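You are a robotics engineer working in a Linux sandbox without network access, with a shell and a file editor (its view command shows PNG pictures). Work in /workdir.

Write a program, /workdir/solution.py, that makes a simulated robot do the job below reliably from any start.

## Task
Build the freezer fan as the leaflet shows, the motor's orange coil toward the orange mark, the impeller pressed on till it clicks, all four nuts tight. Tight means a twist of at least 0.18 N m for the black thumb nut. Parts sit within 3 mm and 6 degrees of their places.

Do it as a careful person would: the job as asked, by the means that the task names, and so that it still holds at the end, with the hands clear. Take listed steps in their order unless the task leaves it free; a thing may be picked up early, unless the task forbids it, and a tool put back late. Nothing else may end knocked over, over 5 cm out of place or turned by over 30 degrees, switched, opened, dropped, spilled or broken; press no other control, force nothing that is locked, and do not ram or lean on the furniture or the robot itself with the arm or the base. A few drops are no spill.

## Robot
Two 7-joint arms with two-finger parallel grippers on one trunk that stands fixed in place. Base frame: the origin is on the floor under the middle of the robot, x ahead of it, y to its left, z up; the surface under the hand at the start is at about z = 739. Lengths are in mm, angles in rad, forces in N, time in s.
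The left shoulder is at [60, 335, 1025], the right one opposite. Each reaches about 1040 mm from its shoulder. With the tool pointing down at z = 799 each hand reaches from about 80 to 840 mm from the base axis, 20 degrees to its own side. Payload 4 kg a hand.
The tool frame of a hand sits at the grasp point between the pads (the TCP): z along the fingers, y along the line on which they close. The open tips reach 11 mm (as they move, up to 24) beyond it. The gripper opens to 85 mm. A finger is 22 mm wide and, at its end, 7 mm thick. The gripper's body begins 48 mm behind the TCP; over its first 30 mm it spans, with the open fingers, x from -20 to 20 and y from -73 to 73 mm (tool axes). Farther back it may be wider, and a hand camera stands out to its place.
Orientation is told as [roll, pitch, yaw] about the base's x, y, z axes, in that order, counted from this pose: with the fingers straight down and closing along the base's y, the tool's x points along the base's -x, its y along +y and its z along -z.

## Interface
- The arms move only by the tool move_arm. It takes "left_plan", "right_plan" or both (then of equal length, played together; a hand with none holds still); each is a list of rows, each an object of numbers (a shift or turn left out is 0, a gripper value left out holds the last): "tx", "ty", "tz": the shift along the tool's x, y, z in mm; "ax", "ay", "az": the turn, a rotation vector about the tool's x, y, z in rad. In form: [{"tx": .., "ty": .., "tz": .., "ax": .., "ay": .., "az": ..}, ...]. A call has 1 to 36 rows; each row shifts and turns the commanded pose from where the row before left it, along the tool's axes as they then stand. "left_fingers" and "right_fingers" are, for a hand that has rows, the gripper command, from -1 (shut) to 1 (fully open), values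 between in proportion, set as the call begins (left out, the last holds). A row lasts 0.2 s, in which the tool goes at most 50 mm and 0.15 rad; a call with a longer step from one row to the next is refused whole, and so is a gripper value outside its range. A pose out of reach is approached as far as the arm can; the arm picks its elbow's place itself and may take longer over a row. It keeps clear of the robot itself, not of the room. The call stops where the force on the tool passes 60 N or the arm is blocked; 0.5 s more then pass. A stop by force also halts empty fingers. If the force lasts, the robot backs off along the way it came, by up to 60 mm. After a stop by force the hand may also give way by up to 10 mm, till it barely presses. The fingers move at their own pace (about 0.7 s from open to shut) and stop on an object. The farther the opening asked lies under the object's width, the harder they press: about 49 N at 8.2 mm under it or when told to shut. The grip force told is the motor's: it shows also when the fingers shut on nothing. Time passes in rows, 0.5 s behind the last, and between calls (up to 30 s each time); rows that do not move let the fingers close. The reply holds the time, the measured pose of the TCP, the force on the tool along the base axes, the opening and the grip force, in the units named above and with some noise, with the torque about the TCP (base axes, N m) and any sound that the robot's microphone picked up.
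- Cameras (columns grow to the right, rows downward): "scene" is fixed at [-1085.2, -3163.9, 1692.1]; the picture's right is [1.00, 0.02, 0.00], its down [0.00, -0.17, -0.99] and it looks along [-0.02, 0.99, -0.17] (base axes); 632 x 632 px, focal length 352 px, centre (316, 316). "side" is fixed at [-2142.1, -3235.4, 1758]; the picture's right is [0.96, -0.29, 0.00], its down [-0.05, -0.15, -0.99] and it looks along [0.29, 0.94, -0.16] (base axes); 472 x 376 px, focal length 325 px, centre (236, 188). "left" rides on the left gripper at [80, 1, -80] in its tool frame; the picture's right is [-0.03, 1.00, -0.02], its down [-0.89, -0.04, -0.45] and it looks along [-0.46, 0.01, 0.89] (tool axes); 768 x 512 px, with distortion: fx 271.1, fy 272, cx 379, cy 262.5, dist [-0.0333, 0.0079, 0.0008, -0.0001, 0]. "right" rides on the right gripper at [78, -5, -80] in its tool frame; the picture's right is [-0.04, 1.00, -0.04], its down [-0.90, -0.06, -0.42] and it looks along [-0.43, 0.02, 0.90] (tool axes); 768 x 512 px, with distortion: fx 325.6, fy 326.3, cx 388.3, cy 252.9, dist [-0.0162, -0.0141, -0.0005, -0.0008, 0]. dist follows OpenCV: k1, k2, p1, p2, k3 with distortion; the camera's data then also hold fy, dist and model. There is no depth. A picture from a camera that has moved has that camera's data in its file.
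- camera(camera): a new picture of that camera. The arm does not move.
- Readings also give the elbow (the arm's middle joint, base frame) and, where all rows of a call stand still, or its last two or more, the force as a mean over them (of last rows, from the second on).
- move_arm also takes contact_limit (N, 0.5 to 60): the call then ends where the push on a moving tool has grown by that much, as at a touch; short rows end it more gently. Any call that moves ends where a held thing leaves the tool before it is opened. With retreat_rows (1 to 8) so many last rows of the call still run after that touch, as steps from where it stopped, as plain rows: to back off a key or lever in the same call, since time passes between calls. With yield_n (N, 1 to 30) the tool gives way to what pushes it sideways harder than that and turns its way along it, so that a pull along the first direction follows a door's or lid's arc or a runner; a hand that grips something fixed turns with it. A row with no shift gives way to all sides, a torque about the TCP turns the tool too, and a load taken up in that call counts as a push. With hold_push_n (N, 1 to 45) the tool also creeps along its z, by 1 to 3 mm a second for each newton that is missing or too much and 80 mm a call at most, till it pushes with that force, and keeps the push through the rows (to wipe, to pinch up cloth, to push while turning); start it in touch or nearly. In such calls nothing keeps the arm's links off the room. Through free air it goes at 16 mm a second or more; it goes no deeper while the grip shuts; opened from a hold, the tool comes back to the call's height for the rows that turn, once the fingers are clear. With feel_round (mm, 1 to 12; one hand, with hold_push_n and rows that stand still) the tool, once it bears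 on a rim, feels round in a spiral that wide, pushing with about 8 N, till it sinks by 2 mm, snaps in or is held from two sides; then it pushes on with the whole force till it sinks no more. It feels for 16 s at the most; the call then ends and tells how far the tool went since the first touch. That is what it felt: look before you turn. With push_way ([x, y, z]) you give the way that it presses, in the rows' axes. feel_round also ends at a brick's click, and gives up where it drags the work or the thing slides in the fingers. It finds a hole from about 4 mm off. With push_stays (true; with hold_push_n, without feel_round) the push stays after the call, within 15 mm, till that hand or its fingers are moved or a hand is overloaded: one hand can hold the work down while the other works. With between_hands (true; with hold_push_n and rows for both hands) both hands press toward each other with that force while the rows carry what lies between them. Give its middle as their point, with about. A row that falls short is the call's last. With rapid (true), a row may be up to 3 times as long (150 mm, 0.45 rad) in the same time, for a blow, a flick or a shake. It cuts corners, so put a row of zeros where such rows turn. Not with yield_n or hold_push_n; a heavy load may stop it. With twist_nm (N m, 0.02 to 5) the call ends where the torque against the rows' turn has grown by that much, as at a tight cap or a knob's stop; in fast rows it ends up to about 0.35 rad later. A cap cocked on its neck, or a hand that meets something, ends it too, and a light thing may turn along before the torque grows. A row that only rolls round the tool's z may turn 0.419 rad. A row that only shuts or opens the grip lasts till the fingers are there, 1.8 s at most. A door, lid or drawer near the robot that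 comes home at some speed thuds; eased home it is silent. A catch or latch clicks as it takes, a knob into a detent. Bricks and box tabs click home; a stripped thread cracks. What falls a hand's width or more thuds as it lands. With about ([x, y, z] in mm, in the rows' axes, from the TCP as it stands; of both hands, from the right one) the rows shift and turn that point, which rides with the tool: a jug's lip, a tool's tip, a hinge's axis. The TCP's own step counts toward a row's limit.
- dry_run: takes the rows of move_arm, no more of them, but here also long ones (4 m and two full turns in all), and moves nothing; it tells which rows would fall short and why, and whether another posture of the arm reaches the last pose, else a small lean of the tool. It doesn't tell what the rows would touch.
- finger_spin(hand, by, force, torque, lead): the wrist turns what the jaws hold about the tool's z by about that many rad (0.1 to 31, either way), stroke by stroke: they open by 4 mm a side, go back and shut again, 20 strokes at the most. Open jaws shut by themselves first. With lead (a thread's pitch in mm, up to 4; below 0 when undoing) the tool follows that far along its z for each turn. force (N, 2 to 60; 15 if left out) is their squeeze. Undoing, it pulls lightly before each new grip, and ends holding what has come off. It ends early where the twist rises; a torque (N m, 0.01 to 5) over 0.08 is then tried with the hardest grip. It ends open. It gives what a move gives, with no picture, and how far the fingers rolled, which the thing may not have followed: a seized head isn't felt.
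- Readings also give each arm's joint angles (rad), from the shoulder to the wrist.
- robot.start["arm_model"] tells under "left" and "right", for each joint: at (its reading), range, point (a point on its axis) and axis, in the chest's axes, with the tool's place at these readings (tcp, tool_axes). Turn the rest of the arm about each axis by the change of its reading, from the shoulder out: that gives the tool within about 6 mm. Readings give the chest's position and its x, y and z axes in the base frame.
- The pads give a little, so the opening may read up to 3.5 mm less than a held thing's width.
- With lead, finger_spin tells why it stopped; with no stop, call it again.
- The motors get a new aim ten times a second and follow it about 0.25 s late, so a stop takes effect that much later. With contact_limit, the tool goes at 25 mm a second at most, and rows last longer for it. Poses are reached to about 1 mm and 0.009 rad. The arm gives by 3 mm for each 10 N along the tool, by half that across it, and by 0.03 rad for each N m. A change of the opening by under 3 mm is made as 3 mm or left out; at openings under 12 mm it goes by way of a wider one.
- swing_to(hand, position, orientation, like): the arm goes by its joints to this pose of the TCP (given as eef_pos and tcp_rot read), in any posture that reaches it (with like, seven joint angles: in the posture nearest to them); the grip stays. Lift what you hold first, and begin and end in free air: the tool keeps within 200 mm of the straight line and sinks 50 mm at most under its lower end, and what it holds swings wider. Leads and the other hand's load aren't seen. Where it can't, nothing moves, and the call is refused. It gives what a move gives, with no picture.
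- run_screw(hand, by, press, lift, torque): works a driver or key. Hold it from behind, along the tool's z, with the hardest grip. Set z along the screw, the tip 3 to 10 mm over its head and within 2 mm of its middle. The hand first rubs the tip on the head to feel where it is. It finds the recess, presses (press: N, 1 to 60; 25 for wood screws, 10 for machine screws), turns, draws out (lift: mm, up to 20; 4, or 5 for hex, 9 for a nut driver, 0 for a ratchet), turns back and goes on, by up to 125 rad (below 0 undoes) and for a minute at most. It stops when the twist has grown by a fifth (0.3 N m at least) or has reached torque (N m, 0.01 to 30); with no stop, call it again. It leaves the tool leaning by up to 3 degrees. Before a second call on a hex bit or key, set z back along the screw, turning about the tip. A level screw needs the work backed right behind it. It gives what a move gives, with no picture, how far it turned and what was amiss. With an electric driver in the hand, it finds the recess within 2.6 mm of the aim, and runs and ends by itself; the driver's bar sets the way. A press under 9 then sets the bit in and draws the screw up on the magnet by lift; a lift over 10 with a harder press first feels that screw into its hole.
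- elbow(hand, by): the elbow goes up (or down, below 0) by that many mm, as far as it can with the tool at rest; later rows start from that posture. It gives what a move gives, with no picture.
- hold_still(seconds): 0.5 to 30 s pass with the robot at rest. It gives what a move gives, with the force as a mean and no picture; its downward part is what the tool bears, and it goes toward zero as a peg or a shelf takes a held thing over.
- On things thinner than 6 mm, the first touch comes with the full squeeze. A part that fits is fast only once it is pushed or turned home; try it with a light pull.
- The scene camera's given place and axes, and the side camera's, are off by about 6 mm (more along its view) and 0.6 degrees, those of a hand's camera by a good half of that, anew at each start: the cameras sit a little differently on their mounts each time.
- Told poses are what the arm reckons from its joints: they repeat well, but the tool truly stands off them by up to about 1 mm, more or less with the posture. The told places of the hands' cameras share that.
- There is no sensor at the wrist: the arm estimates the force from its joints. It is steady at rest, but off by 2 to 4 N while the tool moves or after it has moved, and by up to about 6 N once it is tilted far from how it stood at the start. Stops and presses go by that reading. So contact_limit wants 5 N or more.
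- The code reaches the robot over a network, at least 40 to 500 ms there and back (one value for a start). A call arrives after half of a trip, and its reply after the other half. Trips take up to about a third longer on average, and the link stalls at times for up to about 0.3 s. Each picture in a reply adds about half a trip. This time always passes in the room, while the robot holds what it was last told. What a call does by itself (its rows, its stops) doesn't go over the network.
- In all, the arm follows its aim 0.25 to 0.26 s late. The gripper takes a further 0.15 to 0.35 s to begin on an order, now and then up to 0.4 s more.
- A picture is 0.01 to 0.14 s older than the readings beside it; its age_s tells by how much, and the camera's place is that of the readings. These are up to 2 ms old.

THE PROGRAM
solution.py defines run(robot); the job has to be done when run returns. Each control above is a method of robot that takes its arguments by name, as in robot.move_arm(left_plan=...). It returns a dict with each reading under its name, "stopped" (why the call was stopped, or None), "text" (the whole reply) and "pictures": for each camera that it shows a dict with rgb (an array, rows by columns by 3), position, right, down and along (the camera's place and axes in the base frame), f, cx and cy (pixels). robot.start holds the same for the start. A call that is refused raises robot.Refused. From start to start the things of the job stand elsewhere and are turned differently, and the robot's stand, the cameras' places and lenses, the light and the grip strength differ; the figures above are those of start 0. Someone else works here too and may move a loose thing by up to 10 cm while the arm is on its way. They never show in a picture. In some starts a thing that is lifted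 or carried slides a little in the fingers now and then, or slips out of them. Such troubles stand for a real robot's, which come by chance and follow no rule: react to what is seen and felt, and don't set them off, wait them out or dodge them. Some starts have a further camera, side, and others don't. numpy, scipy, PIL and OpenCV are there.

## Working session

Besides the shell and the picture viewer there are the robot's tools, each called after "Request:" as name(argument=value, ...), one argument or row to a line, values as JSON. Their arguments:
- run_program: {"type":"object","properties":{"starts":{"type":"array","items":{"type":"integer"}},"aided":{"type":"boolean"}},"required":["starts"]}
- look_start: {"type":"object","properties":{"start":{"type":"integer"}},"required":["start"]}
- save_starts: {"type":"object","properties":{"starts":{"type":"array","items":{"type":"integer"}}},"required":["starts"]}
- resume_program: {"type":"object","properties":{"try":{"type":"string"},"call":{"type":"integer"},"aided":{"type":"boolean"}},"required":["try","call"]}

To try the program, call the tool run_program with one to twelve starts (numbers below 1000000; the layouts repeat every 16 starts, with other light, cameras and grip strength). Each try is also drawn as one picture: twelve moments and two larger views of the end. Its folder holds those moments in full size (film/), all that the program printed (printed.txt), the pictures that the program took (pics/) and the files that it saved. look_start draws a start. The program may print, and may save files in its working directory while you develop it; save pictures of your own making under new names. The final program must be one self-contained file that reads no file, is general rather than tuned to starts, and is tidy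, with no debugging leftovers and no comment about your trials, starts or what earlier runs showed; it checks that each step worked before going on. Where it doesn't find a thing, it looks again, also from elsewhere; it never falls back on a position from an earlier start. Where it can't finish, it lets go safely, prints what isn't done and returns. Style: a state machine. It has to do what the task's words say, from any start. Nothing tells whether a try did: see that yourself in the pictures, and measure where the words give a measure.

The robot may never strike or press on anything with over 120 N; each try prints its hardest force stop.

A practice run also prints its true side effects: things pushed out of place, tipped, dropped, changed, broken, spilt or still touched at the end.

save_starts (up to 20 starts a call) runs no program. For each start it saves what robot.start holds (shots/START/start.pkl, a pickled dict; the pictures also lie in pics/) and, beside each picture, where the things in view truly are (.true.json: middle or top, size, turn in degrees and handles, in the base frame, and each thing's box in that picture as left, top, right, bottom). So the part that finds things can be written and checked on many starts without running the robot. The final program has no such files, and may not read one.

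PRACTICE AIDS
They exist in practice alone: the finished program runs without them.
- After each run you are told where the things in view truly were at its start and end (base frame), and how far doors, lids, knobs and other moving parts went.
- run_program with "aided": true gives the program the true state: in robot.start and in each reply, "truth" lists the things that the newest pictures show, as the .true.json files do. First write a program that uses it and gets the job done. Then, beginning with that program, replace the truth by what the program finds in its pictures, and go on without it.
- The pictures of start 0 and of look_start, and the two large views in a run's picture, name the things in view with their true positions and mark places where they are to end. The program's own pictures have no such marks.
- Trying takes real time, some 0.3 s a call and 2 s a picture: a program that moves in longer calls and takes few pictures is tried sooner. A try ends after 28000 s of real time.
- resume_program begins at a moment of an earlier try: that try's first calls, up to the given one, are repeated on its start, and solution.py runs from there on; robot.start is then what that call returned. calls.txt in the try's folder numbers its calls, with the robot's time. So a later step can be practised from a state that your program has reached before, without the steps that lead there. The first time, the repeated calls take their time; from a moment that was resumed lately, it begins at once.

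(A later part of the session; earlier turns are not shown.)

```bash
cd /workdir; cat src/l_worker.py src/f_arm.py
```

```text
# ------------------------------------------------------------------------------------------ skills

# For the left arm, mirrored for the right: the hand's x, y and roll for the first looks, and the spots seen next.
HIGH_LOOKS = ((420, 300, 0.9), (600, 380, 0), (620, 130, -1.2), (560, 40, 1.5), (420, 100, 2.2), (400, 280, 2.3))
LOW_LOOKS = ((430, 450), (600, 450), (770, 450), (770, 270), (600, 270), (430, 270), (430, 90), (600, 90), (770, 90))
PITCH = 1.0
TWIST_ASKED, TWIST_AIMED = 0.18, 0.6


class Worker:
    """The skills that the job's states are made of."""

    def __init__(self, robot):
        self.link = Link(robot)
        self.arms = [Arm(self.link, name) for name in ("left", "right")]
        self.chance = np.random.default_rng(0)
        self.scene = None
        self.carry = None  # how a part is being moved
        self.setbacks = 0  # since the last step that worked

    def jitter(self, size):
        return self.chance.uniform(-size, size, 3) * (1, 1, 0)

    def whims(self, model):
        """Further costs of the holds: the arm at work is preferred, and setbacks lead to other choices."""
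        unrest, count = 0.25 * np.clip(self.setbacks - 1, 0, 4), len(holds_of(model).costs)
        return {arm: 0.4 * arm.parked + unrest * (self.chance.random(count) + 2 * self.chance.random()) for arm in self.arms}

    def park(self, arm, terrain=None):
        if not arm.parked:
            travel(arm, arm.home, terrain or self.scene.overhead())
            if norm(arm.read("elbow") - arm.home_elbow) > 40:
                arm.swing_to(arm.home, arm.home_joints)

    def use(self, arm, terrain=None):
        """Gets the other arm out of this one's way."""
        self.park(self.arms[arm is self.arms[0]], terrain)

    def views_of(self, point, distance, count, arm=None, terrain=None):
        """Pictures of a point from several sides."""
        arm = arm or min(self.arms, key=lambda each: norm(each.shoulder - point) + 100 * each.parked)
        views, terrain = [], terrain or self.scene.overhead()
        self.use(arm, terrain)
        while len(views) < count and (pose := outlook(arm, point, distance, terrain, views)) is not None:
            travel(arm, pose, terrain, opening=WIDE_OPEN)
            views.append(arm.look())
        return views

    def overview(self):
        """Pictures from high over the bench, where nothing can be in the way."""
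        views = []
        for arm in self.arms:
            for x, y, roll in HIGH_LOOKS:
                arm.move(arm.stance((x, arm.side * y, 1060) + self.jitter(10), PI + arm.side * roll))
                views.append(arm.look())
            arm.move(arm.home)
        return views

    def sweep(self, level, terrain):
        """Nearer pictures of the whole bench, from other places each time."""
        return [view for arm in self.arms for x, y in LOW_LOOKS
                for view in self.views_of((x, arm.side * y, level + 15) + self.jitter(30), 300, 1, arm, terrain)]

    def by_camera(self, views):
        return [[view for view in views if view.mount is arm.mount] for arm in self.arms]

    def map_bench(self, views):
        """Calibrates the cameras and maps the bench; beside the robot the left arm keeps in, away from the cupboard."""
        points = np.vstack([calibrate(own) for own in self.by_camera(views)])
        bench = Bench(views, points, np.median(points[points[:, 2] < 775, 2]) - BOARD)
        self.arms[0].room = bench.front + 20, MAP.points(0)[bench.boards][:, 1].max(initial=360) + 80
        return bench

    def measure_plate(self, plate, views, terrain):
        """The plate's pose and size from close views of both hands, which also finish the cameras' calibration."""
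        close = [view for arm in self.arms[::-1] for view in self.views_of(plate.middle + 25 * Z, 250, 5, arm, terrain)]
        for own in self.by_camera(views + close):
            calibrate(own)
        plate = marked_side(fit_with_scale(plate, close), close)
        for own in self.by_camera(close):
            own[0].mount.rise = fit(plate, own, LOOSE).pose[2, 3] - plate.pose[2, 3]
        return plate

    def find_fan(self, point):
        """Looks at a point of the fan, and from farther off if the fan has been moved; gives the pictures."""
        views = self.views_of(point, 200, 2 + bool(self.setbacks))
        if not self.scene.track(views):
            views = self.views_of(self.scene.plate.middle + 50 * Z, 280, 4)
            if not self.scene.trace(views):
                raise Setback("the fan was not found")
        return views

    def see_fan(self, arm):
        """How the fan has moved since it was last seen, as this hand's camera shows it."""
        before = self.scene.plate.pose
        if not self.scene.track([arm.look()]):
            raise Setback("the fan is not where it was")
        return self.scene.plate.pose @ inverse(before)

    def hover(self, arm, tool, opening):
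        """Brings the hand over a pose, just clear of all that stands there."""
        self.use(arm)
        lift = self.scene.terrain().depth(tool[None], hand_cloud(round(opening)), 12)[0]
        travel(arm, raised(tool, max(lift, 0) + 12), self.scene.overhead(), opening=opening)

    def descend(self, arm, tool):
        """Comes down by touch from over a pose."""
        arm.move(at_height(tool, arm.aim[2, 3]), step=5)
        if arm.feel(tool) > 1.5:
            raise Setback("the hand met something on its way down")

    def unbend(self, arm):
        """Frees an arm that has run into a joint's end."""
        arm.play(arm.route(arm.aim, eased(arm, raised(arm.aim, 40), 80), 20.0))
        if arm.strained > 2:
            arm.swing_to(arm.home, arm.home_joints)

    def line_up(self):
        """Measures the load and the fan in one picture, and tells whether the fan was seen."""
        scene, carry = self.scene, self.carry
        if not carry.arm.grips(carry.width):
            raise Setback(f"the {carry.load.model.name} left the fingers")
        view, before = carry.arm.look(), scene.plate.pose
        seen = scene.track([view], [carry.held])
        carry.target = scene.plate.pose @ inverse(before) @ carry.target
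        carry.load = in_hand(carry.load, view, scene.others())
        return seen

    def lower(self, step, aside, force):
        """Lowers the load by touch, shifted so far aside; once it is on its guide, it is pressed with that force."""
        carry, arm = self.carry, self.carry.arm
        entry, shift = step.entry * carry.load.model.scale, pose_of(turn(Z * yaw_of(arm.aim)) @ (*aside, 0))
        if carry.way_left > entry:
            arm.move(shift @ carry.tool_at(carry.target, entry + 4), step=8)
        arm.feel(shift @ carry.tool_at(carry.target, entry - 12 if carry.way_left > entry > 30 else -1 - step.play), gently=20)
        if 10 < carry.way_left < entry - 8:
            self.line_up()
            arm.feel(shift @ carry.tool_at(carry.target, -1 - step.play))
        if force and step.play < carry.way_left < entry - 5:
            arm.press(force)
        if abs(carry.way_left) > step.play:
            self.line_up()

    def put_on(self, step, aside):
        """Lowers the load, pressing harder where it sticks, and tells whether it went on or landed on a rim."""
        for force in (0, 0, 14, 22):
            self.lower(step, aside, force)
            if self.carry.way_left < step.play or "snap" in self.link.sounds:
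                break
            if self.carry.way_left > step.entry * self.carry.load.model.scale - 5 or step in NUTS:
                return False
        return True

    def lift_off(self):
        """Lifts a load that touches the fan off it, bit by bit; if the fan comes along, both are set down again."""
        carry, arm, fan = self.carry, self.carry.arm, Part(self.scene.fan, self.scene.plate.pose)
        while gap_between(carry.held, fan) < 3:
            arm.move(raised(arm.aim, 20), step=4)
            views = [arm.look()]
            stayed, came = (refit(fan.moved(pose_of(Z * by)), views, [carry.held], RESTING)[1] for by in (0, 20))
            if stayed < max(came, 0.25):
                arm.feel(raised(arm.aim, -20))
                arm.fingers(carry.width + SLACK)
                raise Setback(f"the {carry.load.model.name} is caught on the fan")

    def release(self):
        """Opens the fingers, and gives the part as it stands."""
        part = self.carry.held
        self.carry.arm.fingers(self.carry.width + SLACK)
        self.carry = None
        return part

    def lay_down(self, pose):
        """Sets the load down by touch and lets it go."""
        carry, arm = self.carry, self.carry.arm
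        self.lift_off()
        travel(arm, eased(arm, carry.tool_at(pose, 25)), self.scene.overhead(), carry.load)
        carry.load = in_hand(carry.load, arm.look(), [])
        arm.move(eased(arm, carry.tool_at(pose, 15)), step=8)
        arm.feel(raised(arm.aim, -21), limit=5.5)
        return self.release()

    @property
    def nut_width(self):
        return self.scene.models["nut"].pinches[0][2]

    def take_nuts(self, step, spinner, holder, hold):
        """One hand goes around this step's nut. The other steadies the fan by a second nut, loosely, lest it undo it."""
        scene, width = self.scene, self.nut_width
        self.hover(holder, hold, width + SLACK)
        self.descend(holder, self.see_fan(holder) @ hold)
        holder.fingers(width + 4)
        travel(spinner, raised(over_nut(spinner, scene.seat(step)), 25), scene.overhead(), opening=width + SLACK)
        self.see_fan(spinner)
        self.descend(spinner, over_nut(spinner, scene.on_stud(step)))

    def leave_nuts(self, step, spinner, holder):
        """Lets go of the fan, and gives the gap that is left under this step's nut."""
        for arm in (spinner, holder):
            arm.fingers(self.nut_width + SLACK)
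        self.park(spinner)
        return self.scene.measure_nut(step, self.find_fan(self.scene.seat(step).middle))

    def spin(self, spinner, gap):
        """Spins a nut down its thread, and tells whether the twist rose by the time that the gap must be closed."""
        spinner.grip(self.nut_width)
        return any("twist" in str(spinner.control("finger_spin", by=2 * TAU, lead=PITCH, torque=0.3)["stopped"])
                   for _ in np.arange(0, gap + 4, 2 * PITCH))

    def twist_tight(self, spinner):
        """Twists a nut on in small steps, till it bears the twist aimed at or the pads slip; gives what it bore at last."""
        idle = np.mean([spinner.twist_on() for _ in range(4)])
        spinner.grip(self.nut_width)
        spinner.fingers(0)
        twists = []
        while len(twists) < 20 and sum(twists[-4:]) < 4 * TWIST_AIMED:
            twists.append(spinner.twist_on() - idle)
        return np.mean(twists[-8:])


# -------------------------------------------------------------------------------------------- arms

UPPER_ARM, FOREARM, WRIST_TO_TCP = 420.8, 314.4, 309.5
LONGEST_STRETCH = 726.0
ELBOW_UP = (0, 0, 0, 1.8, 0, 1.3, 1.57)
WIDE_OPEN = 85.0
SQUEEZE, SLACK = 9.0, 10.0  # the opening lies so far under a part's width to grip it, and over it to pass it

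Posture = namedtuple("Posture", "stretch bend sideways twist elbow")


def wrist_of(poses):
    return poses[..., :3, 3] - WRIST_TO_TCP * poses[..., :3, 2]


class Setback(Exception):
    """A step did not work; the job looks again and tries anew."""


class Link:
    """The robot's controls, with the newest readings and all sounds kept."""

    def __init__(self, robot):
        self.robot = robot
        self.readings = dict(robot.start)
        self.sounds = ""

    def call(self, control, **arguments):
        try:
            reply = getattr(self.robot, control)(**arguments)
        except self.robot.Refused as refusal:
            raise Setback(f"{control} was refused: {refusal}") from refusal
        self.readings.update(reply)
        self.sounds += " ".join(row for row in reply["text"].splitlines() if row.startswith("heard"))
        return reply


def camera_pose(picture):
    axes = np.array([picture["right"], picture["down"], picture["along"]]).T
    return pose_of(picture["position"], Rotation.from_matrix(axes).as_matrix())


class Arm:
    """One arm, worked with its elbow up. Rows are relative, so the commanded pose is tracked in `aim`."""

    def __init__(self, link, name):
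        self.link, self.name = link, name
        self.shoulder = np.add(link.readings["arm_model"][name]["point"][1], link.readings["chest position"])
        self.side = np.sign(self.shoulder[1])
        self.aim = self.pose
        self.mount = Mount()
        self.camera = inverse(self.pose) @ camera_pose(link.readings["pictures"][name])
        self.home = self.stance(np.array([290, self.side * 315, 1060]), PI)
        self.home_joints = self.home_elbow = None
        self.strained = 0  # so many moves in a row have run into a joint's end
        self.room = (-np.inf, np.inf)  # short of this x, the arm keeps within this y

    def read(self, what):
        return np.array(self.link.readings[f"{self.name}_{what}"], float)

    @property
    def pose(self):
        return pose_of(self.read("eef_pos"), Rotation.from_euler("xyz", self.read("tcp_rot")).as_matrix() @ DOWN)

    @property
    def opening(self):
        return float(self.read("width"))

    @property
    def parked(self):
        return norm(self.aim[:3, 3] - self.home[:3, 3]) < 10

    def grips(self, width):
        return max(width - SQUEEZE + 0.5, 1.5) < self.opening < width + 3 and self.read("grasp_force") > 2

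    def bearing(self, points):
        return np.arctan2(points[..., 1] - self.shoulder[1], points[..., 0] - self.shoulder[0])

    def stance(self, position, roll, lean=(0, 0, 0)):
        """A tool pose from its lean and its roll; at roll 0, the wrist's stop, the camera is on the shoulder's side."""
        leaning = turn(lean)
        wrist = position + leaning[:, 2] * WRIST_TO_TCP
        return pose_of(position, leaning @ turn(Z * (self.bearing(wrist) + roll)) @ DOWN)

    def roll_and_lean(self, pose):
        lean = swing(-Z, pose[:3, 2])
        roll = yaw_of(turn(lean).T @ pose[:3, :3] @ DOWN) - self.bearing(wrist_of(pose))
        about = PI + self.posture(pose).twist
        return about + wrap(roll - about), lean

    def posture(self, poses, outward=0.0):
        """How the arm stands at each pose; the elbow swivels a little against the wrist's twist and lean."""
        fingers, camera_side = poses[..., :3, 2], poses[..., :3, 0]
        out = wrist_of(poses) - self.shoulder
        stretch, leftward = norm(out), unit(np.cross(Z, out))
        along = (UPPER_ARM ** 2 - FOREARM ** 2 + stretch[..., None] ** 2) / (2 * stretch[..., None])
        arch, upward = np.sqrt(np.maximum(UPPER_ARM ** 2 - along ** 2, 0)), np.cross(unit(out), leftward)
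        forearm = unit(out - along * unit(out) - arch * upward)
        sideways = np.arctan2(dot(fingers, leftward), dot(fingers, np.cross(leftward, forearm)))
        twist = np.arctan2(dot(np.cross(camera_side, forearm), fingers), dot(forearm, camera_side))
        swivel = (self.side * (outward - 0.15) - 0.15 * twist - 0.5 * dot(fingers, leftward))[..., None]
        elbow = self.shoulder + along * unit(out) + arch * (np.cos(swivel) * upward + np.sin(swivel) * leftward)
        return Posture(stretch, np.arccos(dot(forearm, fingers).clip(-1, 1)), sideways, twist, elbow)

    def reaches(self, poses, lift=0.0):
        """Whether each pose, also when lifted, keeps the joints off their stops and the arm in its room."""
        stretch, bend, sideways, twist, elbow = self.posture(poses, outward=0.25)
        wrist = wrist_of(poses)
        tests = [stretch > 300, stretch < LONGEST_STRETCH, bend > 0.3, bend < 1.92, np.abs(sideways) < 1.7,
                 np.abs(twist) < 2.75, wrist[..., 0] > 200, norm(wrist[..., :2] - self.home[:2, 3] * (1, -1)) > 220]
        tests += [(point[..., 0] - 60 > self.room[0]) | (point[..., 1] + 60 < self.room[1])
                  for point in (elbow, wrist, (poses @ self.camera)[..., :3, 3])]
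        return np.all(tests, 0) & (self.reaches(raised(poses, lift)) if lift else True)

    def route(self, start, goal, step):
        """Poses on the straight way, rolling the way round that does not pass the wrist's stop."""
        (roll, lean), (last_roll, last_lean) = self.roll_and_lean(start), self.roll_and_lean(goal)
        count = max(1, int(np.ceil(norm(goal[:3, 3] - start[:3, 3]) / step)))
        while True:
            poses = [self.stance(start[:3, 3] + share * (goal[:3, 3] - start[:3, 3]), roll + share * (last_roll - roll),
                                 lean + share * (last_lean - lean)) for share in np.linspace(0, 1, count + 1)]
            if all(norm(rotvec_of(inverse(a) @ b)) < min(0.14, 0.03 * step) for a, b in itertools.pairwise(poses)):
                return poses[1:]
            count += 1 + count // 8

    def play(self, poses, opening=None, **options):
        """Runs through the poses, one row each, and gives the last reply; it ends at the first stop."""
        if opening is not None:
            options[f"{self.name}_fingers"] = float(np.clip(2 * opening / WIDE_OPEN - 1, -1, 1))
        for first in range(0, len(poses), 36):
            rows, batch = [], poses[first:first + 36]
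            for before, after in itertools.pairwise([self.aim, *batch]):
                change = inverse(before) @ after
                numbers = np.round([*change[:3, 3], *rotvec_of(change)], 6).tolist()
                rows.append(dict(zip(("tx", "ty", "tz", "ax", "ay", "az"), numbers)))
            reply = self.link.call("move_arm", **{f"{self.name}_plan": rows}, **options)
            self.strained = self.strained + 1 if "out of reach" in reply["text"] else 0
            if reply["stopped"] or self.strained or "hold_push_n" in options:
                self.aim = self.pose
                break
            self.aim = batch[-1]
        return reply

    def move(self, *goals, step=40.0, opening=None):
        """Goes through free air by way of the goals."""
        poses = [self.aim]
        for goal in goals:
            poses += self.route(poses[-1], goal, step)
        reply = self.play([*poses[1:], goals[-1]], opening)
        if reply["stopped"] or self.strained:
            raise Setback(f"the {self.name} arm stopped on its way: {reply['stopped'] or 'out of reach'}")
        off = inverse(self.aim) @ self.pose
        self.aim = self.aim @ pose_of(0.5 * off[:3, 3], turn(0.5 * rotvec_of(off)))

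    def feel(self, goal, limit=7.0, gently=12.0):
        """Goes straight to the goal, its last stretch slowly, or till it touches; gives the way that is left."""
        way = goal[:3, 3] - self.aim[:3, 3]
        poses = self.route(self.aim, pose_of(-gently * unit(way)) @ goal, 5.0) if norm(way) > gently + 5 else []
        reply = self.play(poses + self.route([self.aim, *poses][-1], goal, 2.0), contact_limit=limit)
        if self.strained or "left the tool" in reply["text"]:
            raise Setback(f"the {self.name} arm stopped on its way: {reply['stopped'] or 'out of reach'}")
        return float((goal[:3, 3] - self.pose[:3, 3]) @ unit(way))

    def press(self, force, **options):
        """Pushes straight down, however the hand leans."""
        self.play([self.aim] * 5, hold_push_n=force, push_way=(-self.aim[2, :3]).round(4).tolist(), **options)

    def fingers(self, opening):
        self.play([self.aim] * 5, opening)

    def grip(self, width):
        self.fingers(max(width - SQUEEZE, 0))
        if not self.grips(width):
            raise Setback(f"the fingers closed to {self.opening:.1f} mm on a width of {width:.1f} mm")

    def control(self, name, **arguments):
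        reply = self.link.call(name, hand=self.name, **arguments)
        self.aim = self.pose
        return reply

    def swing_to(self, pose, like):
        orientation = Rotation.from_matrix(pose[:3, :3] @ DOWN).as_euler("xyz")
        self.control("swing_to", position=pose[:3, 3].tolist(), orientation=orientation.tolist(), like=list(map(float, like)))

    def unfold(self):
        """Swings from however the arm stands into the posture that all other moves keep, and parks."""
        self.swing_to(pose_of((350 - 50 * self.side, 335 * self.side, 1060), turn(Z * self.side * PI / 2) @ DOWN), ELBOW_UP)
        self.move(self.home, opening=WIDE_OPEN)
        self.home_joints, self.home_elbow = self.read("joint angles"), self.read("elbow")

    def twist_on(self):
        """Rolls the hand a little in the tightening sense, and gives the twist (N m) that it then feels."""
        self.play([self.aim @ spun(angle) for angle in (0.04, 0.08)])
        return self.read("moment")[2]

    def look(self):
        picture = self.link.call("camera", camera=self.name)["pictures"][self.name]
        return View(picture, self.mount, camera_pose(picture), self.pose, self.opening)
```

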